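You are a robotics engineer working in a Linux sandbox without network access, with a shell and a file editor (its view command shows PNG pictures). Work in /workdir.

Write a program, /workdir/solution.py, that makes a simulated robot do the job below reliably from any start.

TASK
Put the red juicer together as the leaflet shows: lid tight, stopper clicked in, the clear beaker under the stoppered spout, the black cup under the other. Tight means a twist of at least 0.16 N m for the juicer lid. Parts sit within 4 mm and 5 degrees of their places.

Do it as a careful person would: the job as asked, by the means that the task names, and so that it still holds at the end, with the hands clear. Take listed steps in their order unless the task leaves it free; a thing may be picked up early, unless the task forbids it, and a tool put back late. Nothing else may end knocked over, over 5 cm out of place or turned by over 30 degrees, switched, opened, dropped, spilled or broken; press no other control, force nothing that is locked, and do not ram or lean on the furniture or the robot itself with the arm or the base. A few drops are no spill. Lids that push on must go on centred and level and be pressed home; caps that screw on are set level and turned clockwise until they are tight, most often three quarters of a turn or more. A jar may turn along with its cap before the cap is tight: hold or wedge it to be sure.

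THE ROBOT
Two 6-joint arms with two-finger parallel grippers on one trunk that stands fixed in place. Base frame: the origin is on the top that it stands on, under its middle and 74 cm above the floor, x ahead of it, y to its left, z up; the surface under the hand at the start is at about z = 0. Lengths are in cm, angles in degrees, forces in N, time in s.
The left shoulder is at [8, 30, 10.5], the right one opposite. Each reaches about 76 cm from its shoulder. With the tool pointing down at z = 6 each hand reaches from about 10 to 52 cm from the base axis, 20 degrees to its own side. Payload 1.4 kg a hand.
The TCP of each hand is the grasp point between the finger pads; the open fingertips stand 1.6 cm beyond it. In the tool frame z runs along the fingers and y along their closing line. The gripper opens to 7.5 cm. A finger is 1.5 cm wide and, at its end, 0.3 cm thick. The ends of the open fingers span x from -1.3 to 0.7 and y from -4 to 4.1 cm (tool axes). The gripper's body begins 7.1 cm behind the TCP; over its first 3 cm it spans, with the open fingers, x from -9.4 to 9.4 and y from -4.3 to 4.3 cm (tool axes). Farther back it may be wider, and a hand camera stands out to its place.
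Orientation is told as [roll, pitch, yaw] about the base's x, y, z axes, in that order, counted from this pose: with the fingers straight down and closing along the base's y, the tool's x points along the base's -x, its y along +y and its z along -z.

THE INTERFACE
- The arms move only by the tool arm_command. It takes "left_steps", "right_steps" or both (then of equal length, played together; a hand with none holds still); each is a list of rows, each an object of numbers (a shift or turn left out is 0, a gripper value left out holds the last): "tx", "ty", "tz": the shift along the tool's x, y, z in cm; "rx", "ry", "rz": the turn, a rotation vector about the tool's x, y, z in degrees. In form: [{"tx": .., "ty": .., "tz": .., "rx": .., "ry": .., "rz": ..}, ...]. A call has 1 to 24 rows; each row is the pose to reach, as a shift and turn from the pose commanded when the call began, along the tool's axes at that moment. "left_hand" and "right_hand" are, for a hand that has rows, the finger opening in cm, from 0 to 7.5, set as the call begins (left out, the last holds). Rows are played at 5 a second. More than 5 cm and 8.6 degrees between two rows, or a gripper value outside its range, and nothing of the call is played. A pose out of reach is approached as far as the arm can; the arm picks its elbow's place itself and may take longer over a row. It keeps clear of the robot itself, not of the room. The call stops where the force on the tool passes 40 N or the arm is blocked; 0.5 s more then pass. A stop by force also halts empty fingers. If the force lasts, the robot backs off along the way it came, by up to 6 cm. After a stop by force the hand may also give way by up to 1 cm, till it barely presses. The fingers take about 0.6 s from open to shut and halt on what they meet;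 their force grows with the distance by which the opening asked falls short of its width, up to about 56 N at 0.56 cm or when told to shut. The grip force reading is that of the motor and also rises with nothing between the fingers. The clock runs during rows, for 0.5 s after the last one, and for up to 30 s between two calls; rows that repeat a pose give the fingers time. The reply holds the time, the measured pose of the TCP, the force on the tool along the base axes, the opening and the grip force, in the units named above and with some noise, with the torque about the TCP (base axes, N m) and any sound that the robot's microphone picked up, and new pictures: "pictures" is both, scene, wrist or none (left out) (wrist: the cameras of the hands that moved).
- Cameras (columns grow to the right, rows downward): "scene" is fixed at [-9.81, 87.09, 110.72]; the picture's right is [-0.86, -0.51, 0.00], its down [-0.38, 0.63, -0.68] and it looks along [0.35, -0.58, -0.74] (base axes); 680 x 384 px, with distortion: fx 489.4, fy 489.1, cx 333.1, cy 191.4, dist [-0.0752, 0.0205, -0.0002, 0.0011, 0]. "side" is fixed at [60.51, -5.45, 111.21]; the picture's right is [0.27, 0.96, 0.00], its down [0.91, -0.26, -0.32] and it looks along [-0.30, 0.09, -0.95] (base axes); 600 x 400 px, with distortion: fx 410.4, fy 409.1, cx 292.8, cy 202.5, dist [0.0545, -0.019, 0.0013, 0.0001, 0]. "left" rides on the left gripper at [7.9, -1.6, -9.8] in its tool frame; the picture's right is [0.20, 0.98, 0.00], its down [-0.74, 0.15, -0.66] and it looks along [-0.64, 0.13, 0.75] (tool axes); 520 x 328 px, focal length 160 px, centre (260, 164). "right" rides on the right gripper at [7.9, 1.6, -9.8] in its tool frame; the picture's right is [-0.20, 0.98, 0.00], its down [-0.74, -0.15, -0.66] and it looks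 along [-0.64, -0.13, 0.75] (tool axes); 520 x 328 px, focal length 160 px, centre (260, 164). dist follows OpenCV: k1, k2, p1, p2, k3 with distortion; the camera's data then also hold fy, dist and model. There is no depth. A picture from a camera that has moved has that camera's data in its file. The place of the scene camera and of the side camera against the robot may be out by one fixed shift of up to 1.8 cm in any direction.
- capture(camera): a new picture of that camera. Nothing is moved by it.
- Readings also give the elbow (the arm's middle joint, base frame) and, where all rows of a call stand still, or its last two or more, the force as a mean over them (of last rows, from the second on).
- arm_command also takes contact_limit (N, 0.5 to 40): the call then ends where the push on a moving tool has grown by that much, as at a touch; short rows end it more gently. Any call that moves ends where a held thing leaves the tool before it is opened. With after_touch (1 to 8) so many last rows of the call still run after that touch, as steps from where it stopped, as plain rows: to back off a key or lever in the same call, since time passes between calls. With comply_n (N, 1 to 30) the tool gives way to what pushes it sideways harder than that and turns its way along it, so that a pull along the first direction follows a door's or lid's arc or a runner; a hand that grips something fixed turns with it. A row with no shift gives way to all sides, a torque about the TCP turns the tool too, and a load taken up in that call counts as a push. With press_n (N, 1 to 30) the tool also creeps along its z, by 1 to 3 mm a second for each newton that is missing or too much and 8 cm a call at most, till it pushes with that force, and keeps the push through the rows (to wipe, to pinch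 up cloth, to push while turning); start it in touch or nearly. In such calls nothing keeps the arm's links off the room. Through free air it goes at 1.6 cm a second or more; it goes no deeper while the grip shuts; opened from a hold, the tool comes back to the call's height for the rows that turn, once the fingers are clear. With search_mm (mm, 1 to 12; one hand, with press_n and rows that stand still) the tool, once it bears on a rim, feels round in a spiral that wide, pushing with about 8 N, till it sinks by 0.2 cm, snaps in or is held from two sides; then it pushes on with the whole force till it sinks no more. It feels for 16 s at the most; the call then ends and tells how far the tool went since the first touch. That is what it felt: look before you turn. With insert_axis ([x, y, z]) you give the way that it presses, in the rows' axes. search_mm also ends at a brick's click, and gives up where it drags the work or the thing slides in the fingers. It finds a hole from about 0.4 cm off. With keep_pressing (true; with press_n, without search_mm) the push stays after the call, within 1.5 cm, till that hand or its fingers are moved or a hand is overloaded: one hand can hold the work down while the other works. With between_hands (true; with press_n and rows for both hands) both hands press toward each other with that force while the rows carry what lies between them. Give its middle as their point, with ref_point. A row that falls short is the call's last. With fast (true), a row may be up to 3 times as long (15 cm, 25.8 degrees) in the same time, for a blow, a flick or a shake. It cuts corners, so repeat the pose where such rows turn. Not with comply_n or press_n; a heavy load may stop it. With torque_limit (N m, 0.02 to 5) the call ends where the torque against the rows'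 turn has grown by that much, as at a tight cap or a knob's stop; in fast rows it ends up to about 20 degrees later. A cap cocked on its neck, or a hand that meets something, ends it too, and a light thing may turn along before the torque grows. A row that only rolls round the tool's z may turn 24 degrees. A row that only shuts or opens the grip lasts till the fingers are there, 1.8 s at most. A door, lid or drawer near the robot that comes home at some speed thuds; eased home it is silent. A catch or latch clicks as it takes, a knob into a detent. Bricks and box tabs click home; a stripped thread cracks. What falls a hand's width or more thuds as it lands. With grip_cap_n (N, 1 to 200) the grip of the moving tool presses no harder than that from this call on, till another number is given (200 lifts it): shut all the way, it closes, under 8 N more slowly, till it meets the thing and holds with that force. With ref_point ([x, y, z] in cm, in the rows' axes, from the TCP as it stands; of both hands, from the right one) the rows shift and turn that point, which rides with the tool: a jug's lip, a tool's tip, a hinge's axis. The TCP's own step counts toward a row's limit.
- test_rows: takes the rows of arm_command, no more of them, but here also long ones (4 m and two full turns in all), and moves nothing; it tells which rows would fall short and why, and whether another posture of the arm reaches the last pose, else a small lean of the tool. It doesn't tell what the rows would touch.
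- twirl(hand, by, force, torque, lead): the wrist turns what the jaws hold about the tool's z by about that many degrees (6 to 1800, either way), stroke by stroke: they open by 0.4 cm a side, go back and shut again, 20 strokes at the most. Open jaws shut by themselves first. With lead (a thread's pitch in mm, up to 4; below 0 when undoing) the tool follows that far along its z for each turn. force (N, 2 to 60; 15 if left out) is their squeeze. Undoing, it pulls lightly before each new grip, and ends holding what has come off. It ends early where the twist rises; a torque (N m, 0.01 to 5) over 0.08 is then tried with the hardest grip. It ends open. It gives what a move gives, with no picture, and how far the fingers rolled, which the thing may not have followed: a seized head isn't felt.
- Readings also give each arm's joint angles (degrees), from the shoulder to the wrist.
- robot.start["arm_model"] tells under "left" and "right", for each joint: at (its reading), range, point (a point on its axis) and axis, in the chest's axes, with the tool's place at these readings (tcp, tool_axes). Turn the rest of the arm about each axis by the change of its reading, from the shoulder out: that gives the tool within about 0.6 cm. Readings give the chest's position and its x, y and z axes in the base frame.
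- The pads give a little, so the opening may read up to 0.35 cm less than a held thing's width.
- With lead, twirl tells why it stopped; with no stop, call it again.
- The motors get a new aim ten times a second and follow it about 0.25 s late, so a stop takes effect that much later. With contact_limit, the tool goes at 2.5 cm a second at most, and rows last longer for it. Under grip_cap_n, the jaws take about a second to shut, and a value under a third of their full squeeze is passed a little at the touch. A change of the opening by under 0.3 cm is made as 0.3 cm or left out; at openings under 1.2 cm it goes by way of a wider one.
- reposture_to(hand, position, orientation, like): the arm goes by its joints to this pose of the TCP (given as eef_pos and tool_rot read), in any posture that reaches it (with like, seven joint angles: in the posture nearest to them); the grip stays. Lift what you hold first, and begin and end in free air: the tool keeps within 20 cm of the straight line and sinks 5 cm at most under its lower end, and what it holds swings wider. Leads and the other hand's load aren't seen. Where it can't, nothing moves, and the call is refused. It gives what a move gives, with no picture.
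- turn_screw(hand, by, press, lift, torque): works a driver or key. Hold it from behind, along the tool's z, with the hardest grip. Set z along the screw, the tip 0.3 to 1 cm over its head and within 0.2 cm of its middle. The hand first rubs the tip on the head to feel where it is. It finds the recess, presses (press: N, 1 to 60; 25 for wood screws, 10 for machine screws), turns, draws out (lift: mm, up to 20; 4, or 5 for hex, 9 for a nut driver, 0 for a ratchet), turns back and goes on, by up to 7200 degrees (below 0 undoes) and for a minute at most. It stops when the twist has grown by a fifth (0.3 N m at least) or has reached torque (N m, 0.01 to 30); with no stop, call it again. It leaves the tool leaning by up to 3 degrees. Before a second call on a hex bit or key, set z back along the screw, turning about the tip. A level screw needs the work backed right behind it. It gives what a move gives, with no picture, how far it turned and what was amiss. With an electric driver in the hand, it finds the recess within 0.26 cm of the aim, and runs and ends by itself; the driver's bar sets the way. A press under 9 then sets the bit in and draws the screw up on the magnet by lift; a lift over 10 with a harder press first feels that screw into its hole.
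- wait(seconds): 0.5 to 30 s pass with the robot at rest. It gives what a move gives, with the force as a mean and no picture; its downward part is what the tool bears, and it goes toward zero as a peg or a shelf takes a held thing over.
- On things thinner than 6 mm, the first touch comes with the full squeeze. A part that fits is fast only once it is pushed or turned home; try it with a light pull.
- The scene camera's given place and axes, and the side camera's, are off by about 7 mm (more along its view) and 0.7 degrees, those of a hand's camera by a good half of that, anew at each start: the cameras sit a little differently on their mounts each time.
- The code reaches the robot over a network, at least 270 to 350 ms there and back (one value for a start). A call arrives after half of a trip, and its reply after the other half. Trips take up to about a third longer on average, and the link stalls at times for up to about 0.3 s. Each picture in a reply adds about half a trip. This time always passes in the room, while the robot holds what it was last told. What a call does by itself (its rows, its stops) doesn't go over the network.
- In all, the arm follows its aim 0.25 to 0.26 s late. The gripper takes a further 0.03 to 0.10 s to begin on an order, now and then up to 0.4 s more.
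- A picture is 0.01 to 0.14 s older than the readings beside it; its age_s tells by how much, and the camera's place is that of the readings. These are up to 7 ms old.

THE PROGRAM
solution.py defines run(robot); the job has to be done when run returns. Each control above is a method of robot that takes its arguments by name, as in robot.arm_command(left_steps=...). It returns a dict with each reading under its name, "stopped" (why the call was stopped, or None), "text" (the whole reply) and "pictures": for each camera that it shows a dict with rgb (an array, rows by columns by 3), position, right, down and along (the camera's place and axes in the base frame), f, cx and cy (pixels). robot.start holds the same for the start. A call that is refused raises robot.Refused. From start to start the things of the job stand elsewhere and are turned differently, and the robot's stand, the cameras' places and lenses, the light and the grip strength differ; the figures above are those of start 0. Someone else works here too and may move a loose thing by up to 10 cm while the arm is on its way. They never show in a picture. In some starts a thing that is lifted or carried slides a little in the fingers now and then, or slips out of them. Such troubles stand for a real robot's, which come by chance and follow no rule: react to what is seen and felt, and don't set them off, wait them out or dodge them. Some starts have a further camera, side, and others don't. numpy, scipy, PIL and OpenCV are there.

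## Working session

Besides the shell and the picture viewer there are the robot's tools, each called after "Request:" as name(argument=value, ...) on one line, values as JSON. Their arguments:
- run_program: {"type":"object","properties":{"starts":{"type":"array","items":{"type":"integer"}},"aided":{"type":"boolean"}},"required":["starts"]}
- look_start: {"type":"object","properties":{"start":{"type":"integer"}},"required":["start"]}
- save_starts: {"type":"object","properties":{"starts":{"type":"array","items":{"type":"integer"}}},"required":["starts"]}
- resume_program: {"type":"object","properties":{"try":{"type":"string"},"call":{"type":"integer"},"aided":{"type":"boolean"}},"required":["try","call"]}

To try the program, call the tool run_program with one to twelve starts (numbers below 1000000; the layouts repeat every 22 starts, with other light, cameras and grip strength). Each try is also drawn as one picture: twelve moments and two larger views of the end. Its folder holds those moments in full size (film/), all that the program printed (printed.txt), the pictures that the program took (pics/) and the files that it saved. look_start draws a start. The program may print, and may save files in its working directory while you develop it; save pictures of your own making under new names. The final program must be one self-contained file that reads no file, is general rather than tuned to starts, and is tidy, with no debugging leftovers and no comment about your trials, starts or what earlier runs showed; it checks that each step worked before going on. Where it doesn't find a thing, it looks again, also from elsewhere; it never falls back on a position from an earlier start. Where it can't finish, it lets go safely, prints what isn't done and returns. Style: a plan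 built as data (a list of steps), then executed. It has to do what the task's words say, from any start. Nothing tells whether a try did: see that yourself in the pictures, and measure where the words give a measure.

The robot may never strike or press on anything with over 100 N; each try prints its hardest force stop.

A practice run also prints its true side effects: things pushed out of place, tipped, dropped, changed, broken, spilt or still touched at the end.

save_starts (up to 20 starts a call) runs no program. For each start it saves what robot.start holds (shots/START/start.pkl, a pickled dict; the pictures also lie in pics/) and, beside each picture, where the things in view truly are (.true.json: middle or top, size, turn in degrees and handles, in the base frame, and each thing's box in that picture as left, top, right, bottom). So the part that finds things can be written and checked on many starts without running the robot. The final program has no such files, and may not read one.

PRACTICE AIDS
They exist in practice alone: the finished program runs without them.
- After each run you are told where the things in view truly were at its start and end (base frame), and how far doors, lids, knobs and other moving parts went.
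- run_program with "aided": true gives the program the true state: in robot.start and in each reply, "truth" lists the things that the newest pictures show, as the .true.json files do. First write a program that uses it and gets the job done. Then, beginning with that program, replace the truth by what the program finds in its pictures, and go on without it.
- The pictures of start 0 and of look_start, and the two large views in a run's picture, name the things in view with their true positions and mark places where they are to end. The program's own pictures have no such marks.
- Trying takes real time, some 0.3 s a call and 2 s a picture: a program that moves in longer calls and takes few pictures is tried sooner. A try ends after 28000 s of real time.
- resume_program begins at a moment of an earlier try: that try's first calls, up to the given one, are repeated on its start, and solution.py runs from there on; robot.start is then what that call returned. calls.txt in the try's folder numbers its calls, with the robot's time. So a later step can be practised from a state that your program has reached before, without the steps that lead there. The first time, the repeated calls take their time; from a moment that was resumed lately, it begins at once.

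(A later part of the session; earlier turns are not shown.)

```bash
cd /workdir && cat src/job.py
```

```text
from dataclasses import replace
from handling import *
# --- cut ---

# ----------------------------------------------------------------------------------------
# The steps of the job.
# ----------------------------------------------------------------------------------------

SURVEY = np.array([(-70, -12, 95, 72, 52, 100), (42, -9, 83, 73, 92, 99),
                   (78, -32, 109, 74, 132, -100), (-4, -18, 94, 75, 136, -93)], float)
PLAINEST_FIRST = ("base", "hopper", "lid", "pusher", "auger", "wiper", "strainer", "drum", "cup", "beaker", "stopper")
POST = Grip(0, 16.2, 2.5, 5.0, 1.3)
POST_GRIPS = np.concatenate([standing(y=8.19) @ POST.poses(np.arange(0, 360, 90), tilt) for tilt in range(30, 81, 10)])
# Prices, turns and shifts of the base.  A move has to save more strain than its price.
BASE_MOVES = [(6 + abs(turn) / 15 + length / 2, turn, euler("z", heading) @ (length, 0, 0))
              for turn in range(-180, 181, 15)
              for length, heading in [(0, 0), *product((5, 10), (135, 180, 225))] if turn or length]
EASY = 11                           # the least strain that the work at the spouts takes
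COLLAR = replace(PARTS["lid"].grip, force=28)
TIGHT = 0.5                         # N m on the wrist, of which the joints' friction makes up to 0.2
THREAD = 250                        # degrees through which the lid runs freely, at the least
# With one finger on the stopper and the other under the spout, in the drum's frame.
PINCHES = np.concatenate([standing(SOCKET[0], 0, 2.55, HEADINGS) @ pose(axes=euler("y", dip - 90) @ TOOL_DOWN @ euler("z", roll))
                          @ pose((-0.1, 0, dip / 60 - 0.6)) for roll in (-90, 90) for dip in (0, 11, 22)])
TOLERANCES = (0.16, 0.18, 0.2, 0.24, 0.28, 0.3)        # for a vessel's place, from one try to the next
CLICKED = (4.3, 5.5)                # how wide spout and stopper are between the fingers


def survey(cell):
    """Find all parts and the clutter, and learn how the cameras and the arms are off."""
    pictures = [] if cell.things else cell.fixed_pictures(cell.robot.start)
    for hand in cell.hands:
        hand.swing([hand.joints, np.maximum(hand.joints - (0, 30, 0, 0, 0, 0), hand.tool.chain.limits[:, 0] + 8),
                    mirrored(PARKED, hand.side)])
    pictures += cell.fixed_pictures()
    for hand in cell.hands:
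        for posture in SURVEY:
            hand.swing([hand.joints, mirrored(posture, hand.side)], opening=WIDE_OPEN)
            pictures.append(cell.hand_picture(hand, lasting=True))
        hand.swing([hand.joints, mirrored(PARKED, hand.side)])
    elsewhere = (fresh for y in (35, 0, 60, -35) for x in (18, 42) for fresh in cell.views(np.array([x, y, 8.0]), 1))
    for fresh in in_turn([[], []], elsewhere):
        pictures += fresh[:2]
        for picture in fresh:
            cell.study(picture, np.inf)
        for bar in (0.75, 0.62, MISSING):
            missing = [name for name in PLAINEST_FIRST if name not in cell.things and not cell.find(name, pictures, bar)]
        if cell.things:
            cell.map_clutter(pictures)
        if not missing:
            return
    raise Failure(f"not found: {', '.join(missing)}")


# -- moving things that stay where they stand ---------------------------------------------

def course(start, turn, shift=np.zeros(3)):
    """Poses that lead a standing thing through a turn about its axis and a shift."""
    shares = np.linspace(0, 1, int(max(abs(turn) / 10, np.linalg.norm(shift) / 2)) + 2)
    return shifted(start @ standing(yaw=shares * turn), np.outer(shares, shift))


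def best_stroke(cell, name, grips, opening, frames):
    """A hand and a grip that lead a part along a course, and through how many of its poses."""
    tools, rest, options = shifted((frames @ grips[:, None])[:, :, None], np.outer((0, 1), HOVER)), cell.scene(name), []
    for hand in cell.hands:
        worst = cell.space(hand, {**rest, name: frames[0]}, parked=True).strain(tools[:, 0], opening, 0.15)
        space = cell.space(hand, rest, parked=True)
        for step in range(1, len(frames)):
            if (live := np.isfinite(worst)).any():
                worst[live] = np.maximum(worst[live], space.strain(tools[live, step], opening, 0.5))
                options.append((worst.min() - step, hand, grips[worst.argmin()], step + 1))
    return cheapest(options, f"no grip moves the {name}")


def assembled(base):
    """The poses of all parts in the finished juicer."""
    scene = {"base": base}
    for name, seat in SEATS.items():
        scene[name] = seat.pose(scene)
    return scene


def corridor(name, scene):
    """Points that a part passes through on the way into its seat."""
    ends = shifted(SEATS[name].pose(scene), np.outer((0, 1), SEATS[name].way_out(scene)))
    return apply(ends, PARTS[name].skin).reshape(-1, 3)


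def pinches(cell, scene):
    """For each hand, the strain and the pose of its best pinch on the stopper."""
    tools = scene["drum"] @ PINCHES[:, None] @ pose(np.outer((0, -2, -4), UP))
    strains = {hand: cell.space(hand, scene, parked=True).strain(tools, WIDE_OPEN) + 12 * PINCHES[:, 2, 2] ** 2
               for hand in cell.hands}
    return [(strain.min(), hand, PINCHES[strain.argmin()]) for hand, strain in strains.items()]


def finishing_strain(cell, base, bound=np.inf):
    """How hard the work at the spouts would be with the base in this pose; infinite above the bound."""
    whole, names = assembled(base), ["base", *SEATS]
    total = 20 * sum(cell.clutter.query(corridor(name, whole), distance_upper_bound=1.5)[0].min() < 1.5
                     for name in ("beaker", "cup", "drum"))
    if total < bound:
        total += min(option[0] for option in pinches(cell, {name: whole[name] for name in names[:-2]}))
    for name in ("stopper", "beaker", "cup", "drum"):
        if total >= bound:
            return np.inf
        total += best_grip(name, placing_strains(cell, name, {k: whole[k] for k in names[:names.index(name)]}))[0]
    return total + 2 * max(total - 16, 0)


def swept_by_base(frames):
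    return apply(frames, PARTS["base"].skin).reshape(-1, 3)


def post_stroke(cell, frames):
    return best_stroke(cell, "base", POST_GRIPS, POST.opening, frames)


def can_move_base(cell, frames):
    """Whether the hands could lead the base along a course, once the loose parts are out of the way."""
    before, during = (cell.clutter.query(swept_by_base(part))[0].min() for part in (frames[:1], frames))
    with suppress(Failure):
        while during > min(before - 0.3, 1) and len(frames) > 1:
            frames = frames[post_stroke(cell.less(SEATS), frames)[2] - 1:]
    return len(frames) == 1


def best_course(cell):
    """The course to where the base should stand for the arms to work at both spouts; None to leave it."""
    base = cell.pose_of("base")
    least, best = finishing_strain(cell, base), None
    for price, turn, shift in sorted(BASE_MOVES, key=lambda move: move[0]):
        if price + EASY > least:
            break
        frames = course(base, turn, shift)
        price += 4 * len(in_the_way(cell, swept_by_base(frames)))
        cost = price + finishing_strain(cell, frames[-1], least - price)
        if cost < least and can_move_base(cell, frames):
            least, best = cost, frames
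    if np.isinf(least):
        raise Failure("the spouts are out of reach however the base is moved")
    return best


def move_base(cell):
    for _ in range(8):
        if (frames := best_course(cell)) is None:
            return
        for name in in_the_way(cell, swept_by_base(frames)):
            put_aside(cell, name, np.vstack([swept_by_base(frames), apply(frames[-1], disc(16))]))
        hand, grip, count = with_room(cell, partial(post_stroke, frames=frames), frames[:1, :3, 3])
        reach(cell, hand, "base", grip, POST.opening)
        squeeze(hand, POST, "base's post")
        try:
            hand.haul(*cell.pose_of("base") @ inverse(frames[0]) @ frames[1:count] @ grip, within=spreads(0.8, 4))
            hand.relax()
        finally:
            cell.put("base", None, hand.pose @ inverse(grip), spreads(0.7, 5))
        back_off(cell, hand, POST.opening)
        inspect(cell, hand, "base", [(None, cell.pose_of("base"), spreads(0.7, 5))])
    raise Failure("the base does not get to where it is needed")


# -- putting the juicer together ----------------------------------------------------------

def carry_toward_seat(cell, name):
    cell.review()
    for other in in_the_way(cell, corridor(name, cell.scene(name))):
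        if other != name:
            put_aside(cell, other, keep_free(cell))
    ends = np.array([cell.pose_of(name), SEATS[name].pose(cell.scene())])[:, :3, 3]
    transfer(cell, name, *with_room(cell, partial(choose_transfer, name=name), ends))


def fit(cell, name):
    """Put a part into its seat."""
    for _ in range(4):
        if not is_seated(cell, name):
            carry_toward_seat(cell, name)
    if not is_seated(cell, name):
        raise Failure(f"the {name} does not sit right")


def stand(cell, name):
    """Stand a vessel under its spout, and nudge it until it is measured to be in its place."""
    for _ in range(4):
        if not is_over_seat(cell, name):
            carry_toward_seat(cell, name)
    aim = np.zeros(3)
    for attempt, tolerance in enumerate(TOLERANCES):
        if not is_over_seat(cell, name):
            break
        cell.measure(name)
        miss = seat_offset(cell, name)[:3, 3]
        if np.linalg.norm(miss) < tolerance:
            return
        aim = np.clip(aim - 0.5 * miss * (attempt > 0), -0.4, 0.4)
        nudge(cell, name, aim)
    raise Failure(f"the {name} does not stand right")


def arc(frame, grip, start, end):
    """Tool poses that turn a frame about its axis from one angle to another."""
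    return frame @ standing(yaw=np.linspace(start, end, int(abs(end - start) / 5) + 2)[1:]) @ grip


def wind_up(hand):
    """Turn on clockwise in small steps; returns the greatest twist that is met."""
    start, centre, twists = hand.aim, pose(hand.tool.reading[:3, 3]), [0]
    while max(twists) < TIGHT and len(twists) < 8:
        hand.command([centre @ standing(yaw=-3 * len(twists)) @ inverse(centre) @ start] * 2, hand.aim)
        twists.append(hand.twist)
    return max(twists)


def tighten_lid(cell):
    """Screw the lid down in strokes, and wind it up against its seat; it has to stand firm twice."""
    cell.put("lid", "drum", SEATS["lid"].pose(cell.scene()), SNUG)
    grips_on_collar = np.concatenate([COLLAR.poses(HEADINGS, tilt) for tilt in range(45, 81, 5)])
    frames = course(cell.pose_of("lid"), -90)
    hand, grip, count = best_stroke(cell, "lid", grips_on_collar, WIDE_OPEN, frames)
    stroke = yaw_of(inverse(frames[0]) @ frames[count - 1])
    reach(cell, hand, "lid", grip, WIDE_OPEN)
    lid, collar, was_firm = standing(*cell.pose_of("lid")[:3, 3], yaw_of(cell.pose_of("lid"))), COLLAR, False
    for _ in range(16):
        squeeze(hand, collar, "lid")
        start, limit = hand.pose, 0.3 if cell.screwed - stroke > THREAD else 0.7
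        met = was_firm or hand.follow(arc(lid, grip, 0, stroke + 12), torque_limit=limit) or hand.twist > limit
        twist = wind_up(hand) if met else 0
        angle = np.degrees(twist_between(start, hand.pose)[5])
        cell.screwed -= angle
        hand.set_fingers(WIDE_OPEN)
        firm = twist >= TIGHT - 0.05 and cell.screwed > THREAD - 30
        if firm and was_firm and angle > -10:
            back_off(cell, hand, WIDE_OPEN)
            cell.things["base"].loosen(spreads(0.2, 3))
            cell.put("lid", "drum", shifted(SEATS["lid"].pose(cell.scene()), -0.2 * UP), SNUG)
            cell.look(hand)
            return
        was_firm, collar = firm, replace(collar, force=collar.force + 5 * (not firm and cell.screwed > THREAD + 60))
        hand.follow(arc(lid, grip, angle, 0))
        hand.settle(lid @ grip)
    raise Failure("the lid does not get tight")


def best_pinch(cell):
    return cheapest(pinches(cell, cell.scene()), "no hand can pinch the stopper")


def click_stopper(cell):
    """Press the stopper home between the fingers, which spares the drum a push that would tip it."""
    fit(cell, "stopper")
    hand, grip = with_room(cell, best_pinch, cell.pose_of("stopper")[None, :3, 3])
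    reach(cell, hand, "drum", grip, WIDE_OPEN)
    hand.sounds = ""
    for force in (15, 45, 200):
        if "snap" not in hand.sounds:
            hand.set_fingers(0, force)
    clicked = CLICKED[0] < hand.opening < CLICKED[1]
    back_off(cell, hand, WIDE_OPEN)
    cell.look(hand)
    if not clicked:
        seat = SEATS["stopper"].pose(cell.scene())
        inspect(cell, hand, "stopper", [("drum", seat, SNUG), ("drum", shifted(seat, UP), ASTRAY)])
        raise Failure("the stopper did not click in")


def finish(cell):
    """Take the hands away, and see that everything still sits."""
    for _ in range(2):
        for hand in cell.hands:
            cell.park(hand)
        cell.review()
        astray = [name for name in ("beaker", "cup") if not is_seated(cell, name)]
        if not astray:
            return
        for name in astray:
            stand(cell, name)
    raise Failure("the beaker and the cup do not stay in their places")


# ----------------------------------------------------------------------------------------
# The plan, in the leaflet's order.
# ----------------------------------------------------------------------------------------

ATTEMPTS = 4
PLAN = [
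    ("find the parts", survey),
    ("stand the base so that both spouts can be reached", move_base),
    ("set the drum on the base", fit, "drum"),
    ("put the wiper frame in", fit, "wiper"),
    ("put the strainer in", fit, "strainer"),
    ("put the auger in", fit, "auger"),
    ("set the lid on", fit, "lid"),
    ("screw the lid tight", tighten_lid),
    ("set the hopper on", fit, "hopper"),
    ("put the pusher in", fit, "pusher"),
    ("click the stopper in", click_stopper),
    ("stand the beaker under the stoppered spout", stand, "beaker"),
    ("stand the cup under the other spout", stand, "cup"),
    ("clear the hands and check", finish),
]


def succeeds(aim, action, *arguments):
    try:
        action(*arguments)
    except Failure as failure:
        print(f"Could not {aim}: {failure}.")
        return False
    return True


def carry_out(cell, aim, action, *arguments):
    """Try a step until it works; after each failure the hands are freed."""
    for _ in range(ATTEMPTS):
        if succeeds(aim, action, cell, *arguments):
            return True
        any(succeeds("let go", let_go, cell) for _ in range(2))
    return False


def run(robot):
    cell = Cell(robot)
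    for done, step in enumerate(PLAN):
        if not carry_out(cell, *step):
            for hand in cell.hands:
                succeeds("clear the hands", cell.park, hand)
            print("Not done:", "; ".join(aim for aim, *_ in PLAN[done:]) + ".")
            return
    print("The juicer is put together.")
```

```bash
cd /workdir && cat src/handling.py
```

```text
from contextlib import suppress
from functools import partial, reduce
from itertools import chain as in_turn, cycle
from cell import *
# --- cut ---

# ----------------------------------------------------------------------------------------
# Taking parts and setting them into their seats.
# ----------------------------------------------------------------------------------------

HOVER = 3.0 * UP
HOME = 0.45                         # a part that bears no higher than this has reached its seat
UNKEYED = 1.4                       # how far above its seat the auger rests until it has found its key
SNUG, ASTRAY = spreads(0.12, (1, 1, 2.5)), spreads((0.6, 0.6, 1.0), (5, 5, 10))
# Ways from a grip into free air, as points so far back along the fingers and so far up, and their costs.
WAYS_OUT = {((0, 3), (0, 3.1)): 3, ((0, 3), (5, 6)): 0, ((0, 3), (0, 8)): 1, ((0, 3), (5, 3)): 1.5,
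            ((4, 0), (8, 0)): 2, ((3, 0), (4, 0)): 4}


@dataclass
class Seat:
    """Where a part belongs: on which part (None: the table), its pose there, and the way out of it."""
    on: str
    local: np.ndarray
    way: tuple
    drop: float = 0.0       # how far it may fall, where the fingers cannot follow it down
    sweep: int = 0          # through how many degrees it may have to be turned to find its key
    play: float = 4.5       # by how many degrees it may be seen to be turned

    @property
    def support(self):
        """The part that bears it; None where it stands on the table."""
        return self.on if self.local[2, 3] else None

    def pose(self, scene):
        return scene[self.on] @ self.local if self.on else self.local

    def way_out(self, scene):
        return self.pose(scene)[:3, :3] @ self.way


SEATS = {
    "drum": Seat("base", standing(z=12.5), (0, 0, 6.5)),
    "wiper": Seat("drum", standing(z=0.6), (0, 0, 8.0), drop=2.0, play=8),
    "strainer": Seat("drum", standing(z=0.6), (0, 0, 8.0), drop=1.0),
    "auger": Seat("drum", standing(z=0.6), (0, 0, 8.0), sweep=70),
    "lid": Seat("drum", standing(z=6.5), (0, 0, 2.9)),
    "hopper": Seat("lid", standing(z=5.5), (0, 0, 3.3)),
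    "pusher": Seat("lid", standing(z=2.5), (0, 0, 9.0)),
    "stopper": Seat("drum", standing(SOCKET[0], z=2.45), (0, 0, 2.4)),
    "beaker": Seat("base", standing(-10.8), (-3, 0, 0.8)),
    "cup": Seat("base", standing(10.8), (3, 0, 0.8)),
}


def skin_at(name, frames):
    """Small spheres over a part's surface."""
    return carried(frames, np.insert(PARTS[name].skin, 3, 0.2, axis=1))


def seat_offset(cell, name):
    return inverse(SEATS[name].pose(cell.scene())) @ cell.pose_of(name)


def is_over_seat(cell, name):
    return np.hypot(*seat_offset(cell, name)[:2, 3]) < 2.5


def is_seated(cell, name):
    offset, period = seat_offset(cell, name), PARTS[name].period
    return (np.hypot(*offset[:2, 3]) < 0.3 and abs(offset[2, 3]) < HOME and tilt_of(offset) < 4
            and (not period or abs(wrapped(yaw_of(offset), period)) < SEATS[name].play))


# -- choosing grips -----------------------------------------------------------------------

def picking_strains(cell, name, frame):
    return {hand: cell.space(hand, cell.scene(name), parked=True).strains(name, frame, HOVER, PARTS[name].grip.opening, 0.3)
            for hand in cell.hands}


def placing_strains(cell, name, scene):
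    seat, strains = SEATS[name], {}
    for hand in cell.hands:
        plain = cell.space(hand, scene, parked=True).strains(
            name, shifted(seat.pose(scene), seat.drop * UP), seat.way_out(scene) - seat.drop * UP, PARTS[name].grip.width + 1, 0.2)
        strains[hand] = np.max([turned(plain, turn) for turn in range(0, seat.sweep + 1, 10)], axis=0)
    return strains


def free_spots(cell, name, avoid=np.empty((0, 3)), count=6):
    """Yield well spread places on the table for a part, each with the yaws at which it has room there."""
    scene, part = cell.scene(name), PARTS[name]
    spots = np.array([(x, y, 0.0) for x in range(20, 50, 2) for y in range(-56, 67, 2)])
    taken = cKDTree(np.vstack([apply(frame, PARTS[other].skin) for other, frame in scene.items()]
                              + [hand.tool.chain.column[:, :3] for hand in cell.hands] + [cell.clutter.data, avoid])[:, :2])
    room = taken.query(spots[:, :2])[0] - np.percentile(np.hypot(*part.skin[:, :2].T), 70)
    detour = sum(np.linalg.norm(spots - cell.pose_of(end)[:3, 3], axis=1) for end in (name, "base"))
    merit, yaws = np.where(room > 2, np.minimum(room, 7) - detour / 15, -np.inf), HEADINGS[:part.period // 10 or 1]
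    for _ in range(count):
        if np.isfinite(merit.max()):
            spot = spots[merit.argmax()]
            yield spot, yaws[taken.query(apply(standing(*spot, yaws), part.skin)[..., :2])[0].min(1) > 1.5]
            merit[np.linalg.norm(spots - spot, axis=1) < 9] = -np.inf


def table_stops(cell, name, avoid=np.empty((0, 3))):
    """Yield seats on the table for a part, each with the strains of its grips there."""
    for spot, yaws in free_spots(cell, name, avoid):
        there = picking_strains(cell, name, pose(spot))
        for yaw in yaws:
            yield Seat(None, standing(*spot, yaw), HOVER), {hand: turned(strains, yaw) for hand, strains in there.items()}


def cheapest(options, complaint):
    """Of tuples that begin with a cost, the rest of the cheapest."""
    cost, *choice = min(options, key=lambda option: option[0], default=(np.inf,))
    if np.isinf(cost):
        raise Failure(complaint)
    return choice


def choose_transfer(cell, name):
    """A hand, a grip and a seat: the part's own or, where no one grip will do, a stop on the table."""
    pickings = picking_strains(cell, name, cell.pose_of(name))
    placings = placing_strains(cell, name, cell.scene(name))
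    options = [(*best_grip(name, pickings, placings), SEATS[name])]
    if options[0][0] > best_grip(name, pickings)[0] + best_grip(name, placings)[0] + 5:
        stops = [(stop, strains, best_grip(name, strains, placings)[0] + 2) for stop, strains in table_stops(cell, name)]
        detours = {hand: reduce(np.minimum, (strains[hand] + onward for _, strains, onward in stops), np.inf + picking)
                   for hand, picking in pickings.items()}
        for stop, strains, onward in stops:
            cost, hand, grip = best_grip(name, pickings, strains)
            options.append((cost + min(onward, best_grip(name, strains, detours)[0] + 4), hand, grip, stop))
    return cheapest(options, f"no grip takes the {name} to its place")


# -- coming and going ---------------------------------------------------------------------

def way_out(cell, hand, tool, opening):
    """Two poses that lead from a grip into free air, as moves in the tool's own axes."""
    ways = np.array([[shifted(tool @ pose(-back * UP), rise * UP)
                      for back, rise in (np.divide(near, 2), near, np.add(near, far) / 2, far)] for near, far in WAYS_OUT])
    space = cell.space(hand)
    strains = space.strain(ways[:, :2], opening, -0.1) + space.strain(ways[:, 2:], opening, 0.3)
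    return inverse(tool) @ ways[np.argmin(strains + list(WAYS_OUT.values())), 1::2]


def back_off(cell, hand, opening):
    hand.set_fingers(opening)
    hand.glide(*hand.pose @ way_out(cell, hand, hand.pose, opening), pace=2 * GENTLE)


def reach(cell, hand, name, grip, opening):
    """Bring the open hand to a pose on a part, making sure by sight that the part is still there."""
    cell.park(cell.other(hand))
    thing, bottom = cell.things[name], cell.bottom_of(name)
    witnesses = set(cell.things) - set(cell.scene(bottom))
    near, far = grip @ way_out(cell, hand, thing.pose @ grip, opening)
    cell.travel(hand, thing.pose @ far, opening)
    cell.things[bottom].loosen(spreads(0.2, 1))
    seen = witnesses & cell.look(hand, bottom)
    if seen:
        hand.glide(thing.pose @ near, pace=2 * GENTLE)
        if not witnesses & cell.look(hand):
            hand.glide(thing.pose @ far, pace=2 * GENTLE)
            seen = witnesses & cell.look(hand, bottom)
    if not seen:
        expected = thing.pose
        cell.locate(bottom)
        if (np.abs(twist_between(expected, thing.pose)) > spreads(1, 10)).any():
            raise Failure(f"the {bottom} has been moved")
        cell.park(cell.other(hand))
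        cell.travel(hand, thing.pose @ far, opening)
    hand.glide(thing.pose @ near, thing.pose @ grip, pace=1.5 * GENTLE)
    if not hand.settle(thing.pose @ grip):
        raise Failure(f"the {hand.side} hand does not get to the {name}")


def squeeze(hand, grip, name):
    hand.set_fingers(0, grip.force)
    if abs(hand.opening - grip.width) > 0.8:
        raise Failure(f"the fingers did not close on the {name}")


def lift(cell, hand):
    """Raise the held part out of its seat, or off the table as far as there is room above it."""
    name, scene = hand.load, cell.scene(hand.load)
    if is_over_seat(cell, name):
        rise = max(SEATS[name].way[2] - seat_offset(cell, name)[2, 3], 0) * UP
    else:
        room = cell.space(hand, scene).gaps_to_things(skin_at(name, shifted(cell.pose_of(name), HOVER))).min()
        rise = HOVER if room > 0 else HOVER / 3
    target = shifted(hand.pose, rise)
    for _ in range(3):
        if hand.pose[2, 3] < target[2, 3] - 0.25 - 0.4 * (rise[2] == HOVER[2]):
            hand.glide(target, pace=1.5 * GENTLE)


def grasp(cell, hand, name):
    squeeze(hand, PARTS[name].grip, name)
    cell.things[name].ride_on(hand.tool)
    cell.things[name].loosen(spreads(0.15, 2.5))
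    hand.load = name


def pick(cell, hand, name, grip):
    reach(cell, hand, name, grip, PARTS[name].grip.opening)
    try:
        grasp(cell, hand, name)
    except Failure:
        if SEATS[name].sweep and is_over_seat(cell, name):      # the fingers would have met it, had it been up
            cell.put(name, SEATS[name].on, SEATS[name].pose(cell.scene()), SNUG)
        raise
    lift(cell, hand)
    cell.look(hand, name)


def nudge(cell, name, aim):
    """Lift a standing part by a hair, and set it down, blind, at a small offset from its seat."""
    shift, pickings = aim - seat_offset(cell, name)[:3, 3], picking_strains(cell, name, cell.pose_of(name))
    hand, grip = cheapest([best_grip(name, pickings)], f"no grip takes the {name}")
    reach(cell, hand, name, grip, PARTS[name].grip.opening)
    start, seat, frame = hand.pose, SEATS[name].pose(cell.scene()), cell.pose_of(name)
    end, exact = shifted(start, seat[:3, :3] @ shift), shifted(frame @ grip, apply(seat, aim) - frame[:3, 3])
    end = end @ pose((0, (inverse(end) @ exact)[1, 3], 0))      # the fingers centre the wall between them
    grasp(cell, hand, name)
    hand.glide(shifted(start, 0.6 * UP), shifted(end, 0.6 * UP))
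    hand.settle(shifted(end, 0.6 * UP))
    hand.glide(end)
    hand.settle(end)
    cell.put(name, None, cell.pose_of(name), 2.5 * SNUG)
    hand.load = None
    back_off(cell, hand, PARTS[name].grip.opening)


def inspect(cell, hand, name, guesses):
    """Find out where a part has come to rest; each guess is a support, a pose and its doubt."""
    cell.put(name, *guesses[0])
    for pictures in in_turn([[cell.hand_picture(hand)]], cell.views(apply(guesses[0][1], PARTS[name].middle), 3, name)):
        for picture in pictures:
            cell.study(picture)
        for guess in guesses:
            cell.put(name, *guess)
            if any([cell.confirms(picture, name) for picture in pictures]):
                return
    cell.put(name, None, guesses[0][1], ASTRAY)
    cell.locate(name)


class Placing:
    """The way of a held part into a seat."""

    def __init__(self, cell, hand, seat):
        self.cell, self.hand, self.seat, self.name = cell, hand, seat, hand.load
        self.thing, self.space = cell.things[self.name], cell.space(hand, cell.scene(self.name), parked=True)
        self.grip, offset = PARTS[self.name].grip, inverse(self.goal(0)) @ self.thing.pose
        self.near = np.hypot(*offset[:2, 3]) < 2.5
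        self.way, yaws = seat.way[2] * UP if self.near else seat.way_out(cell.scene()), fitting_turns(self.name)
        tools = shifted((self.goal(yaws) @ inverse(self.thing.local))[:, None], np.linspace(seat.drop * UP, self.way, 3))
        strains = self.space.strain(tools, hand.opening + 1, -0.2)
        strains = (np.max([turned(strains, turn) for turn in range(0, seat.sweep + 1, 10)], axis=0)
                   + self.near * np.abs(wrapped(yaws - yaw_of(offset))) / 5)
        self.strain, self.yaw = strains.min(), yaws[strains.argmin()]
        self.key_yaws = cycle(self.yaw + np.r_[5:seat.sweep + 1:5, seat.sweep - 2:0:-5])

    def goal(self, yaw):
        return self.cell.pose_of(self.seat.on) @ self.seat.local @ standing(yaw=yaw)

    def tool(self, shift):
        """The tool's pose with the part shifted from its seat."""
        return shifted(self.goal(self.yaw) @ inverse(self.thing.local), shift)

    def height(self):
        return self.thing.pose[2, 3] - self.goal(0)[2, 3]

    def carry_out(self):
        if np.isinf(self.strain):
            raise Failure(f"the {self.name} cannot be set down as it is held")
        self.arrive()
        if self.seat.support:
            self.insert()
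        else:
            self.set_down()
        self.release()

    def arrive(self):
        """Hover over the seat, and follow it if it has been moved."""
        cell, hand = self.cell, self.hand
        if not hand.is_at(self.tool(self.way), spreads(2.5, 12)):
            cell.park(cell.other(hand))
            cell.travel(hand, self.tool(self.way))
            self.thing.loosen(spreads(0.15, 1.5))
            if self.seat.on:
                cell.things["base"].loosen(spreads(0.1, 0.5))
                if not cell.look(hand, self.name) - {self.name, *cell.scene("base")}:
                    cell.review()
                if not hand.is_at(self.tool(self.way), spreads(3, 15)):
                    raise Failure(f"the {self.name} is no longer over its seat")
        hand.glide(self.tool(self.way), self.tool(self.way[2] * UP))
        hand.settle(self.tool(self.way[2] * UP), self.thing.local[:3, 3])

    def floor(self):
        """How far down the part is to be guided."""
        if not self.seat.drop:
            return -1.2
        heights = np.arange(0, self.way[2], 0.2)
        joints = self.space.chain.solve(self.tool(heights[:, None] * UP))
        return heights[self.space.clearances(joints, self.hand.opening + 0.6).min(1) < 0.1].max(initial=-0.2) + 0.2

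    def lower(self, floor):
        """Let the part down till it bears on something or gets to the floor."""
        while self.height() > floor + 0.2:
            before = self.height()
            step = min(np.clip(before, 0.6, 1.0), before - floor)
            self.hand.lean(self.tool((before - step) * UP), rows=3)
            if before - self.height() < 0.25 * step:
                break

    def set_down(self):
        """Feel for the table.  That push shoves the part aside, so it is centred again where its place counts."""
        self.lower(-2.0)
        if self.seat.on:
            self.aim_again(0.3)

    def insert(self):
        floor = self.floor()
        self.lower(floor)
        for attempt in range(7):
            if self.seat.sweep and self.height() < 2:
                with suppress(Failure):
                    self.find_key()
                if self.sinks():
                    return
                self.lower(floor)
                continue
            if self.height() < max(floor, 0) + HOME:
                break
            if attempt % 2:
                self.aim_again(0.6)
            else:
                self.hand.relax()
                self.hand.feel_round(5 + attempt / 2)
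            self.lower(floor)
        if self.height() > max(floor, 0) + HOME:
            raise Failure(f"the {self.name} does not go down")
        if self.height() < -0.9:
            self.hand.load = None
            raise Failure(f"the {self.name} was not felt to bear on anything")

    def aim_again(self, rise):
        """Lift the part just clear of what it bears on, and centre it by sight."""
        above = (self.height() + rise) * UP
        self.hand.relax()
        self.hand.glide(self.tool(above))
        self.thing.loosen(spreads(0.15, 1.5))
        before = self.height()
        self.cell.look(self.hand, self.name)
        self.hand.settle(self.tool(above + (self.height() - before) * UP), self.thing.local[:3, 3])

    def find_key(self):
        """Turn a keyed part under a light push till it sinks."""
        resting = self.height()
        for self.yaw in islice(self.key_yaws, 14):
            if self.height() < max(resting - 0.3, 0.85):
                break
            self.hand.lean(self.tool((resting - 0.7) * UP), rows=3)
        self.yaw = yaw_of(inverse(self.goal(0)) @ self.thing.pose)

    def sinks(self):
        """Let a keyed part slide down between the fingers; where they find it still up, they take it again."""
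        hand, goal = self.hand, self.goal(self.yaw)
        hand.relax()
        hand.set_fingers(self.grip.width + 0.9)
        foot = apply(hand.pose, self.grip.point) - self.grip.height * UP
        self.thing.reset(hand.tool, inverse(hand.pose) @ standing(*foot, yaw_of(goal)), SNUG)
        hand.glide(self.tool(UNKEYED * UP))
        hand.settle(self.tool(UNKEYED * UP))
        hand.set_fingers(0, self.grip.force)
        return hand.opening < self.grip.width / 2

    def release(self):
        cell, hand, name, support = self.cell, self.hand, self.name, self.seat.support
        hand.relax()
        held, goal = self.thing.pose, self.goal(self.yaw)
        cell.put(name, support, *((goal, SNUG) if support else (held, 2.5 * SNUG)))
        hand.load = None
        back_off(cell, hand, self.grip.width + 1 if support else self.grip.opening)
        if self.seat.drop:
            inspect(cell, hand, name, [(support, goal, SNUG), (support, held, ASTRAY)])
        else:
            cell.look(hand)


def transfer(cell, name, hand, grip, seat):
    pick(cell, hand, name, grip)
    Placing(cell, hand, seat).carry_out()


def put_aside(cell, name, avoid):
    pickings = picking_strains(cell, name, cell.pose_of(name))
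    options = [(*best_grip(name, pickings, strains), stop) for stop, strains in table_stops(cell, name, avoid)]
    transfer(cell, name, *cheapest(options, f"there is no room to put the {name} aside"))


def in_the_way(cell, points, margin=1.2):
    """The loose parts, other than the base, that come near some points."""
    return [name for name in cell.loose() if name != "base"
            and PARTS[name].tree.query(apply(inverse(cell.pose_of(name)), points), distance_upper_bound=margin)[0].min() < margin]


def with_room(cell, choose, places):
    """What choose() returns, once the loose parts near some places that make it fail are put aside."""
    def works_without(names):
        with suppress(Failure):
            return choose(cell.less(names))

    if choice := works_without([]):
        return choice
    distances = {name: cdist(places[:, :2], cell.pose_of(name)[None, :2, 3]).min() for name in cell.loose()}
    near = sorted((name for name, distance in distances.items() if 1 < distance < 28 and name != "base"), key=distances.get)
    if near and works_without(near):
        blockers = near
        for name in reversed(near):
            if works_without(fewer := [other for other in blockers if other != name]):
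                blockers = fewer
        for name in blockers:
            put_aside(cell, name, np.vstack([keep_free(cell), *(place + disc(14) for place in places)]))
    return choose(cell)


def disc(radius):
    return np.vstack([circle(ring_radius, 0, 2) for ring_radius in np.arange(radius, 0, -3.0)])


def keep_free(cell):
    """Points that cover the ground around the base."""
    return apply(cell.pose_of("base"), disc(19))


def let_go(cell):
    """After a failure: set down what is held, free the hands, and look for what has been lost."""
    for hand in cell.hands:
        hand.mishaps.append(hand.pose)
        lost = [name for name, thing in cell.things.items() if thing.parent is hand.tool and name != hand.load]
        spheres = hand.tool.true_chain().hand_spheres(hand.pose, hand.opening)
        if hand.load:
            hand.relax()
            lift(cell, hand)
            placings = [Placing(cell, hand, Seat(None, standing(*spot, yaw), HOVER))
                        for spot, yaws in free_spots(cell, hand.load) for yaw in yaws]
            options = [(placing.strain, placing) for placing in placings]
            cheapest(options, f"there is no room to set the {hand.load} down")[0].carry_out()
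        elif lost or cell.space(hand).gaps_to_things(spheres).min() < 1:
            last_seen = [cell.pose_of(name) for name in lost]
            for name, frame in zip(lost, last_seen):
                cell.put(name, None, frame, ASTRAY)
            back_off(cell, hand, min(hand.opening + 1.5, WIDE_OPEN))
            for name, frame in zip(lost, last_seen):
                support, seat = SEATS[name].support, SEATS[name].pose(cell.scene())
                if support and np.hypot(*(frame - seat)[:2, 3]) < 4:
                    inspect(cell, hand, name, [(support, seat, SNUG), (support, shifted(seat, UP), ASTRAY)])
                else:
                    cell.locate(name)
```

```bash
cd /workdir && cat src/cell.py src/hands.py
```

```text
from itertools import islice
from hands import *
# --- cut ---

# ----------------------------------------------------------------------------------------
# The work cell: both hands, the cameras, and what is known of the parts and of the clutter.
# ----------------------------------------------------------------------------------------

PLAUSIBLE = 0.2                     # likeness from which a place is worth a closer look
CONFIRMED = 0.5                     # share of a part's expected edges that proves it to be there
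CERTAIN = 0.6                       # share that does so where it was not expected
MISSING = 0.35                      # share under which it may have gone
VANTAGES = np.array([standing(yaw=heading) @ pose(axes=euler("y", -tilt) @ TOOL_DOWN @ euler("z", roll)) @ pose((1, 0, -back))
                     for heading in range(0, 360, 20) for tilt in (20, 35, 50, 65)
                     for roll in (-90, 0, 90) for back in (13, 22)])


class Cell:
    def __init__(self, robot):
        self.robot, self.belief = robot, Belief()
        self.hands = [Hand(robot, side, self.belief) for side in SIDES]
        self.cameras = {name: Frame(self.belief, None, camera_pose(data), spreads(1.2, 0.7))
                        for name, data in robot.start["pictures"].items() if name not in SIDES}
        self.things, self.clutter = {}, cKDTree(np.empty((0, 3)))
        self.screwed = 0.0              # degrees by which the lid has been turned on its thread

    def other(self, hand):
        return self.hands[hand is self.hands[0]]

    def pose_of(self, name):
        """A part's pose; None stands for the table."""
        return self.things[name].pose if name else np.eye(4)

    def scene(self, *without):
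        """The poses of the parts, less the named ones and those that ride on them."""
        gone = [self.things[name] for name in without if name in self.things]
        return {name: thing.pose for name, thing in self.things.items() if not thing.rides_on(gone)}

    def less(self, names):
        """The cell as it would be without some loose parts."""
        rest = copy.copy(self)
        rest.things = {name: thing for name, thing in self.things.items() if name not in names}
        return rest

    def loose(self):
        """The parts that stand on the table."""
        return [name for name, thing in self.things.items() if thing.parent is None]

    def bottom_of(self, name):
        """The part on the table that a part rides on, or that it is."""
        return next((other for other in self.loose() if name not in self.scene(other)), name)

    def put(self, name, on, frame, deviations):
        """Take a part to have this pose in the room, and to rest on another one or on the table."""
        parent, local = self.things.get(on), inverse(self.pose_of(on)) @ frame
        if not parent:
            local, deviations = standing(*frame[:2, 3], 0, yaw_of(frame)), deviations * STANDING
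        if name in self.things:
            self.things[name].reset(parent, local, deviations)
        else:
            self.things[name] = Frame(self.belief, parent, local, deviations)

    # -- seeing ---------------------------------------------------------------------------

    def hide_robot(self, picture, holder=None):
        picture.hide_spheres(np.vstack([MAST_SPHERES] + [
            hand.tool.chain.column if hand is holder else hand.spheres() for hand in self.hands]))
        return picture

    def hand_picture(self, hand, lasting=False):
        """A picture from a hand's camera; a lasting one can still be used once the hand has moved."""
        picture = self.hide_robot(hand.capture(), hand)
        if lasting:
            if hand.opening > WIDE_OPEN - 0.2:
                hand.check_mount(picture)
            picture.camera = hand.camera.frozen()
        return picture

    def fixed_pictures(self, reply=None):
        """A picture from each fixed camera: a new one, or the one in a reply."""
        return [self.hide_robot(Picture((reply or self.robot.capture(camera=name))["pictures"][name], camera))
                for name, camera in self.cameras.items()]

    def track(self, picture, name):
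        """Refine a part's pose from a picture.  Returns how well it shows there; None if out of sight."""
        picture.refresh()
        thing, scene = self.things[name], self.scene()
        outline = Outline.of_part(picture, scene, name)
        if outline.weights.sum() < 6:
            return None
        jacobian = relative_jacobian(thing, picture.camera)
        prior, twist = self.belief.doubt(jacobian) + MODEL_ERROR, np.zeros(6)
        if outline.wander(picture, thing.pose, prior) > 1.5:
            twist = outline.search(picture, thing.pose, prior)
            outline = Outline.of_part(picture, {**scene, name: twisted(thing.pose, twist)}, name)
            if outline.weights.sum() < 6:
                return 0.0
        twist, posterior, agreement = outline.fit(picture, thing.pose, prior, twist)
        if agreement > CONFIRMED and twist @ np.linalg.solve(prior, twist) < 40:
            self.belief.update(jacobian, prior, twist, posterior)
            return agreement
        return min(agreement, CONFIRMED)

    def confirms(self, picture, name):
        return (self.track(picture, name) or 0) > CONFIRMED

    def study(self, picture, within=45):
        """Track the parts near a camera, those that look largest first; returns how well each shows."""
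        distances = {name: np.linalg.norm(apply(frame, PARTS[name].middle) - picture.eye[:3, 3])
                     for name, frame in self.scene().items()}
        names = sorted(distances, key=lambda name: distances[name] / PARTS[name].span)
        agreements = {name: self.track(picture, name) for name in names if distances[name] < within}
        return {name: agreement for name, agreement in agreements.items() if agreement is not None}

    def look(self, hand, name=None):
        """Look with a hand's camera; returns the parts that it confirms.  A named one is searched for."""
        picture = self.hand_picture(hand)
        seen = {part for part, agreement in self.study(picture).items() if agreement > CONFIRMED}

        def is_nearby():
            self.things[name].loosen(spreads(0.6, 5))
            return (self.track(picture, name) or 0) > CERTAIN

        if name and name not in seen and self.belief.bears_out(is_nearby):
            seen.add(name)
        return seen

    def find(self, name, pictures, bar=MISSING):
        """Search the table for a part whose outline shows better than a bar.  Returns whether it was found."""
        known = self.pose_of(name) if name in self.things else None
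        rests = [picture.without(self.scene(name)) for picture in pictures]
        pictures = sorted(pictures, key=Picture.slack)

        def stands_at(frame):
            self.put(name, None, frame, spreads(pictures[0].slack() + 0.8, 6))
            agreements = [self.track(picture, name) for picture in pictures]
            agreements = [agreement for agreement in agreements if agreement is not None]
            return agreements and np.percentile(agreements, 75) > CONFIRMED and np.mean(agreements) > bar

        for frame, merit in islice(candidates(rests, name, known), 3):
            if merit > PLAUSIBLE and self.belief.bears_out(partial(stands_at, frame)):
                return True
            if known is None:
                self.things.pop(name, None)
        return False

    def map_clutter(self, pictures):
        """Carve out what else stands on the table.  Where the arms park, there is known to be room."""
        points = clutter_points(pictures, self.scene())
        arms = np.vstack([hand.spheres(mirrored(PARKED, hand.side)) for hand in self.hands])
        self.clutter = cKDTree(points[(cdist(points, arms[:, :3]) - arms[:, 3]).min(1) > 4.5])

    def review(self):
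        """Check the table with the fixed cameras, and follow up the parts that have been moved."""
        pictures = self.fixed_pictures()
        reports = [self.study(picture, np.inf) for picture in pictures]
        for name in self.loose():
            if max((report[name] for report in reports if name in report), default=1) < MISSING:
                self.find(name, pictures)

    def views(self, point, count=3, name=None):
        """Yield new pictures of a point, or of the part that is there, each time from another side."""
        sights = []
        for _ in range(count):
            options = [(*self.vantage(hand, point, sights, name), hand) for hand in self.hands if not hand.load]
            cost, target, hand = min(options, key=lambda option: option[0])
            if np.isinf(cost):
                return
            if not self.other(hand).load:
                self.park(self.other(hand))
            self.travel(hand, target, WIDE_OPEN)
            sights.append(unit(hand.camera.pose[:3, 3] - point))
            yield [self.hand_picture(hand, lasting=True), *self.fixed_pictures()]

    def vantage(self, hand, point, sights, name):
        """The cost and the pose of a hand's best view of a point, away from the sights tried before."""
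        space, tools = self.space(hand, parked=not self.other(hand).load), shifted(VANTAGES, point)
        tools = tools[tools[:, 2, 3] > 16]
        eyes = apply(tools, hand.mount[None, :3, 3])[:, 0]
        line = np.insert(np.linspace(point, eyes, 10, axis=1), 3, 1.5, axis=-1)
        blocked = np.clip(1 - self.space(hand, self.scene(name)).gaps_to_things(line) / 2, 0, 1).mean(1)
        repeated = np.max([unit(eyes - point) @ sight for sight in sights] + [0 * blocked + 0.5], axis=0)
        cost = (space.strain(tools[:, None], WIDE_OPEN, 2) + 8 * np.abs(unit(eyes - point)[:, 2] - 0.65)
                + np.linalg.norm(eyes - point, axis=1) / 4 + 40 * blocked + 20 * repeated)
        return cost.min(), tools[cost.argmin()]

    def measure(self, name):
        """Find the exact place of a part beside the base: where three views together show its edges best."""
        thing, base, pictures = self.things[name], self.things["base"], []
        base.loosen(spreads(0.1, 1))
        for fresh in self.views(apply(thing.pose, PARTS[name].middle), 3, name):
            for picture in fresh:
                self.less([name]).study(picture, np.inf)
            pictures.append(fresh[0])
        for step in (0.1, 0.025):
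            shifts, support = step * np.mgrid[-15:16, -15:16, :1].reshape(3, -1).T, 0
            for picture in pictures:
                picture.refresh()
                outline = Outline.of_part(picture, self.scene(), name, 2)
                support += outline.support(picture, thing.pose, shifts) if len(outline.points) else 0
            thing.reset(base, inverse(base.pose) @ thing.pose @ pose(shifts[np.argmax(support)]), spreads(0.01, 0.1))
        thing.ride_on(None)
        if max((self.track(picture, name) or 0 for picture in pictures), default=0) < MISSING:
            self.locate(name)
            raise Failure(f"the {name} does not show where it was set down")

    def locate(self, name):
        """Find a part that is not where it was thought to be."""
        place, pictures = self.pose_of(name)[:3, 3] * (1, 1, 0), []
        for fresh in self.views(place + PARTS[name].middle, 3, name):
            for picture in fresh:
                self.study(picture)
            pictures = [picture for picture in pictures if picture.camera not in self.cameras.values()] + fresh
            if self.find(name, pictures):
                return
        raise Failure(f"the {name} is not to be found standing on the table")

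    # -- moving ---------------------------------------------------------------------------

    def space(self, hand, scene=None, parked=False):
        """The room for one hand, with the other one where it is or parked."""
        other = self.other(hand)
        spheres = other.spheres(mirrored(PARKED, other.side) if parked else None)
        return Space(hand.tool.true_chain(), self.scene() if scene is None else scene, self.clutter, spheres,
                     hand.mishaps)

    def travel(self, hand, target, opening=None):
        """Take the hand through free air to a pose."""
        for _ in range(3):
            space = self.space(hand, self.scene(hand.load))
            load = hand.load and (hand.load, self.things[hand.load].local)
            postures = space.path(hand.joints, space.chain.solve(target), max(hand.opening, opening or 0), load)
            if postures is None:
                break
            hand.swing(postures, opening=opening)
            if hand.is_at(target, spreads(2.5, 10)):
                return
        raise Failure(f"the {hand.side} hand has no free way")

    def park(self, hand):
        target = hand.tool.true_chain().forward(mirrored(PARKED, hand.side))[0]
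        if np.linalg.norm(target[:3, 3] - hand.pose[:3, 3]) > 4:
            self.travel(hand, target)
from finding import *
# --- cut ---

# ----------------------------------------------------------------------------------------
# One arm with its gripper and camera.  All poses given to it are true poses of the tool.
# ----------------------------------------------------------------------------------------

WIDE_OPEN = 7.5
ROWS_PER_CALL = 24
BRISK, CARRYING, GENTLE = spreads(4.2, 7.2), spreads(3.2, 5.5), spreads(0.8, 3.0)     # longest rows
PARKED = np.array([-45, -42, 122, 38, 90, 0.0])


def read_pose(reply, side):
    return pose(reply[f"{side}_eef_pos"], euler("xyz", *reply[f"{side}_tool_rot"]) @ TOOL_DOWN)


def mirrored(joints, side):
    """A posture of the left arm, for the arm on the given side."""
    return joints if side == "left" else (joints - (0, 0, 0, 0, 180, 0)) * (-1, 1, 1, 1, -1, -1)


def paced(poses, longest):
    """Indices into finely spaced poses that make rows which start and end slowly."""
    shifts = np.linalg.norm(np.diff(poses[:, :3, 3], axis=0), axis=1)
    turns = np.linalg.norm(turn_of(poses[1:, :3, :3] @ np.swapaxes(poses[:-1, :3, :3], 1, 2)), axis=1)
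    effort = np.r_[0, np.cumsum(np.maximum(shifts / longest[0], turns / longest[3]))]
    count = int(effort[-1]) + 3
    speeds = np.minimum(np.minimum(np.arange(count), np.arange(count)[::-1]) / 3 + 1 / 3, 1)
    marks = np.cumsum(speeds) / speeds.sum() * effort[-1]
    return np.minimum(np.searchsorted(effort, marks), len(poses) - 1)


class Hand:
    def __init__(self, robot, side, belief):
        self.robot, self.side, self.belief = robot, side, belief
        self.aim = read_pose(robot.start, side)         # the pose last commanded, as the motors count
        self.tool = Tool(belief, Chain(side, robot.start), self.aim)
        self.mount = inverse(self.aim) @ camera_pose(robot.start["pictures"][side])
        self.camera = Frame(belief, self.tool, self.mount, spreads(0.3, 0.35))
        self.opening, self.twist, self.sounds = robot.start[f"{side}_grip_width"], 0.0, ""
        self.load = None                                # the name of the part that it carries
        self.mishaps = []                               # poses at which a step has failed

    @property
    def pose(self):
        return self.tool.pose

    @property
    def joints(self):
        return self.tool.true_chain().solve(self.pose)

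    def spheres(self, joints=None):
        """Rough spheres around the whole arm, as it stands or in a given posture."""
        chain = self.tool.true_chain()
        joints = self.joints if joints is None else joints
        fingers = beads((-1, 0, -2), (-4, 0, -6), 6.0)
        return np.vstack([carried(chain.forward(joints)[0], np.vstack([fingers, chain.palm])),
                          chain.link_spheres(joints), chain.column])

    def command(self, readings, origin, opening=None, **options):
        """Play rows that lead from an origin to the given poses.  Returns whether they were cut short."""
        steps = inverse(origin) @ np.array(readings)
        shifts, turns = steps[:, :3, 3], turn_of(steps)
        rows = np.c_[shifts, np.degrees(turns)].tolist()
        options[f"{self.side}_steps"] = [dict(zip(("tx", "ty", "tz", "rx", "ry", "rz"), row)) for row in rows]
        if opening is not None:
            options[f"{self.side}_hand"] = float(np.clip(opening, 0, WIDE_OPEN))
        try:
            reply = self.robot.arm_command(**options)
        except self.robot.Refused as refusal:
            raise Failure(f"a move of the {self.side} hand was refused ({refusal})") from refusal
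        self.tool.moved_to(read_pose(reply, self.side))
        self.opening, self.twist = reply[f"{self.side}_grip_width"], reply[f"{self.side}_moment"][2]
        self.sounds += str(reply.get("heard") or "")
        stopped = reply["stopped"] or ""
        short = bool(stopped) or any("out of reach" in key for key in reply)
        self.aim = self.tool.reading if short else self.aim @ pose(shifts[-1], rotation(turns[-1]))
        if "left the tool" in stopped:
            name, self.load = self.load or "grip", None
            raise Failure(f"the {self.side} hand lost the {name}")
        if stopped and not options.keys() & {"torque_limit", "search_mm"}:
            raise Failure(stopped)
        return short

    def follow(self, poses, **options):
        """Move through true poses, counted from where the tool has got to."""
        readings, origin = [self.tool.reading_for(target) for target in poses], self.tool.reading
        for first in range(0, len(readings), ROWS_PER_CALL):
            batch = readings[first:first + ROWS_PER_CALL]
            if self.command(batch, origin, **options):
                return True
            origin = batch[-1]
        return False

    def glide(self, *targets, pace=GENTLE):
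        """Move along straight lines through poses."""
        legs = [(start, twist_between(start, end)) for start, end in zip((self.pose, *targets), targets)]
        poses = np.array([nudged(start, share * twist) for start, twist in legs for share in np.linspace(0, 1, 100)])
        self.follow(poses[paced(poses, pace)])

    def haul(self, *targets, within):
        """Glide with a load that makes the arm give, and pull on until it has followed."""
        self.glide(*targets, pace=1.5 * GENTLE)
        for _ in range(3):
            if not self.is_at(targets[-1], within):
                self.glide(targets[-1], pace=1.5 * GENTLE)

    def swing(self, postures, **options):
        """Move through free air along straight lines of the joints."""
        joints = np.vstack([np.linspace(a, b, int(6 * np.abs(a - b).max()) + 2)
                            for a, b in zip(postures, postures[1:])])
        poses = self.tool.true_chain().forward(joints)[0]
        self.follow(poses[paced(poses, CARRYING if self.load else BRISK)], **options)
        self.aim = self.tool.reading

    def settle(self, target, point=(0, 0, 0)):
        """Work off what friction leaves between the tool and a target; returns whether it got near.

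        What counts most is the place of a point that rides with the tool.
        """
        for _ in range(4):
            miss = twist_between(self.pose @ pose(point), target @ pose(point))
            if (np.abs(miss) > spreads(0.1, 0.7)).any():
                self.follow([target])
        self.aim = self.tool.reading
        return self.is_at(target, spreads(0.55, 4))

    def is_at(self, target, within):
        return (np.abs(twist_between(self.pose, target)) < within).all()

    def lean(self, target, rows=2):
        """Go toward a near pose while in touch with something, without building up side force.

        The command is set beyond the target by the present lag, within bounds.
        """
        lag = np.clip(twist_between(self.tool.reading, self.aim), -spreads(0.4, 1.2), spreads(0.4, 1.2))
        self.aim_at(nudged(self.tool.reading_for(target), lag), rows)

    def aim_at(self, reading, rows):
        twist = twist_between(self.aim, reading)
        rows = max(rows, int(np.abs(twist / CARRYING).max() * 1.8) + 1)
        return self.command([nudged(self.aim, share * twist) for share in np.linspace(0, 1, rows + 1)[1:]], self.aim)

    def relax(self):
        """Take back the push of a command that lies beyond where the tool has got to."""
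        self.aim_at(self.tool.reading, 2)

    def feel_round(self, millimetres):
        """Press down lightly and spiral outward till the held part sinks."""
        self.command([self.aim] * 2, self.aim, press_n=4, search_mm=millimetres, insert_axis=(-self.pose[2, :3]).tolist())
        self.aim = self.tool.reading

    def set_fingers(self, opening, force=200):
        self.command([self.aim] * 2, self.aim, opening, grip_cap_n=force)

    def capture(self):
        """A picture from the hand's camera, with the hand's own shape hidden."""
        data = self.robot.capture(camera=self.side)["pictures"][self.side]
        self.tool.moved_to(camera_pose(data) @ inverse(self.mount))
        picture = Picture(data, self.camera)
        self.hide_from(picture)
        return picture

    def hide_from(self, picture):
        for piece in FINGER:
            for side in (-1, 1):
                picture.hide_hull(apply(self.pose, (np.array(piece) + (0, self.opening / 2, 0)) * (1, side, 1)))
        for xs, ys, zs in (((-9.2, 0.7), (-6.2, 6.2), (-8, -6.3)), ((-8.5, 0), (-4.5, 4.5), (-13, -8))):
            picture.hide_hull(apply(self.pose, [(x, y, z) for x in xs for y in ys for z in zs]))

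    def check_mount(self, picture):
        """Learn from the open fingers' edges how the camera sits on the hand."""
        points, tangents = along_lines(FINGER_EDGES[:, 0], FINGER_EDGES[:, 1], 0.1)
        points = points + (0, self.opening / 2, 0)
        outline = Outline(np.vstack([points, points * (1, -1, 1)]), np.vstack([tangents, tangents * (-1, 1, -1)]),
                          np.full((2 * len(points), 3), 0.7))
        outline.weights *= 0.3
        jacobian = relative_jacobian(self.tool, self.camera)
        prior = self.belief.doubt(jacobian) + MODEL_ERROR
        twist, posterior, agreement = outline.fit(picture, self.pose, prior, outline.search(picture, self.pose, prior))
        if agreement > 0.7:
            self.belief.update(jacobian, prior, twist, posterior)
        picture.refresh()
```

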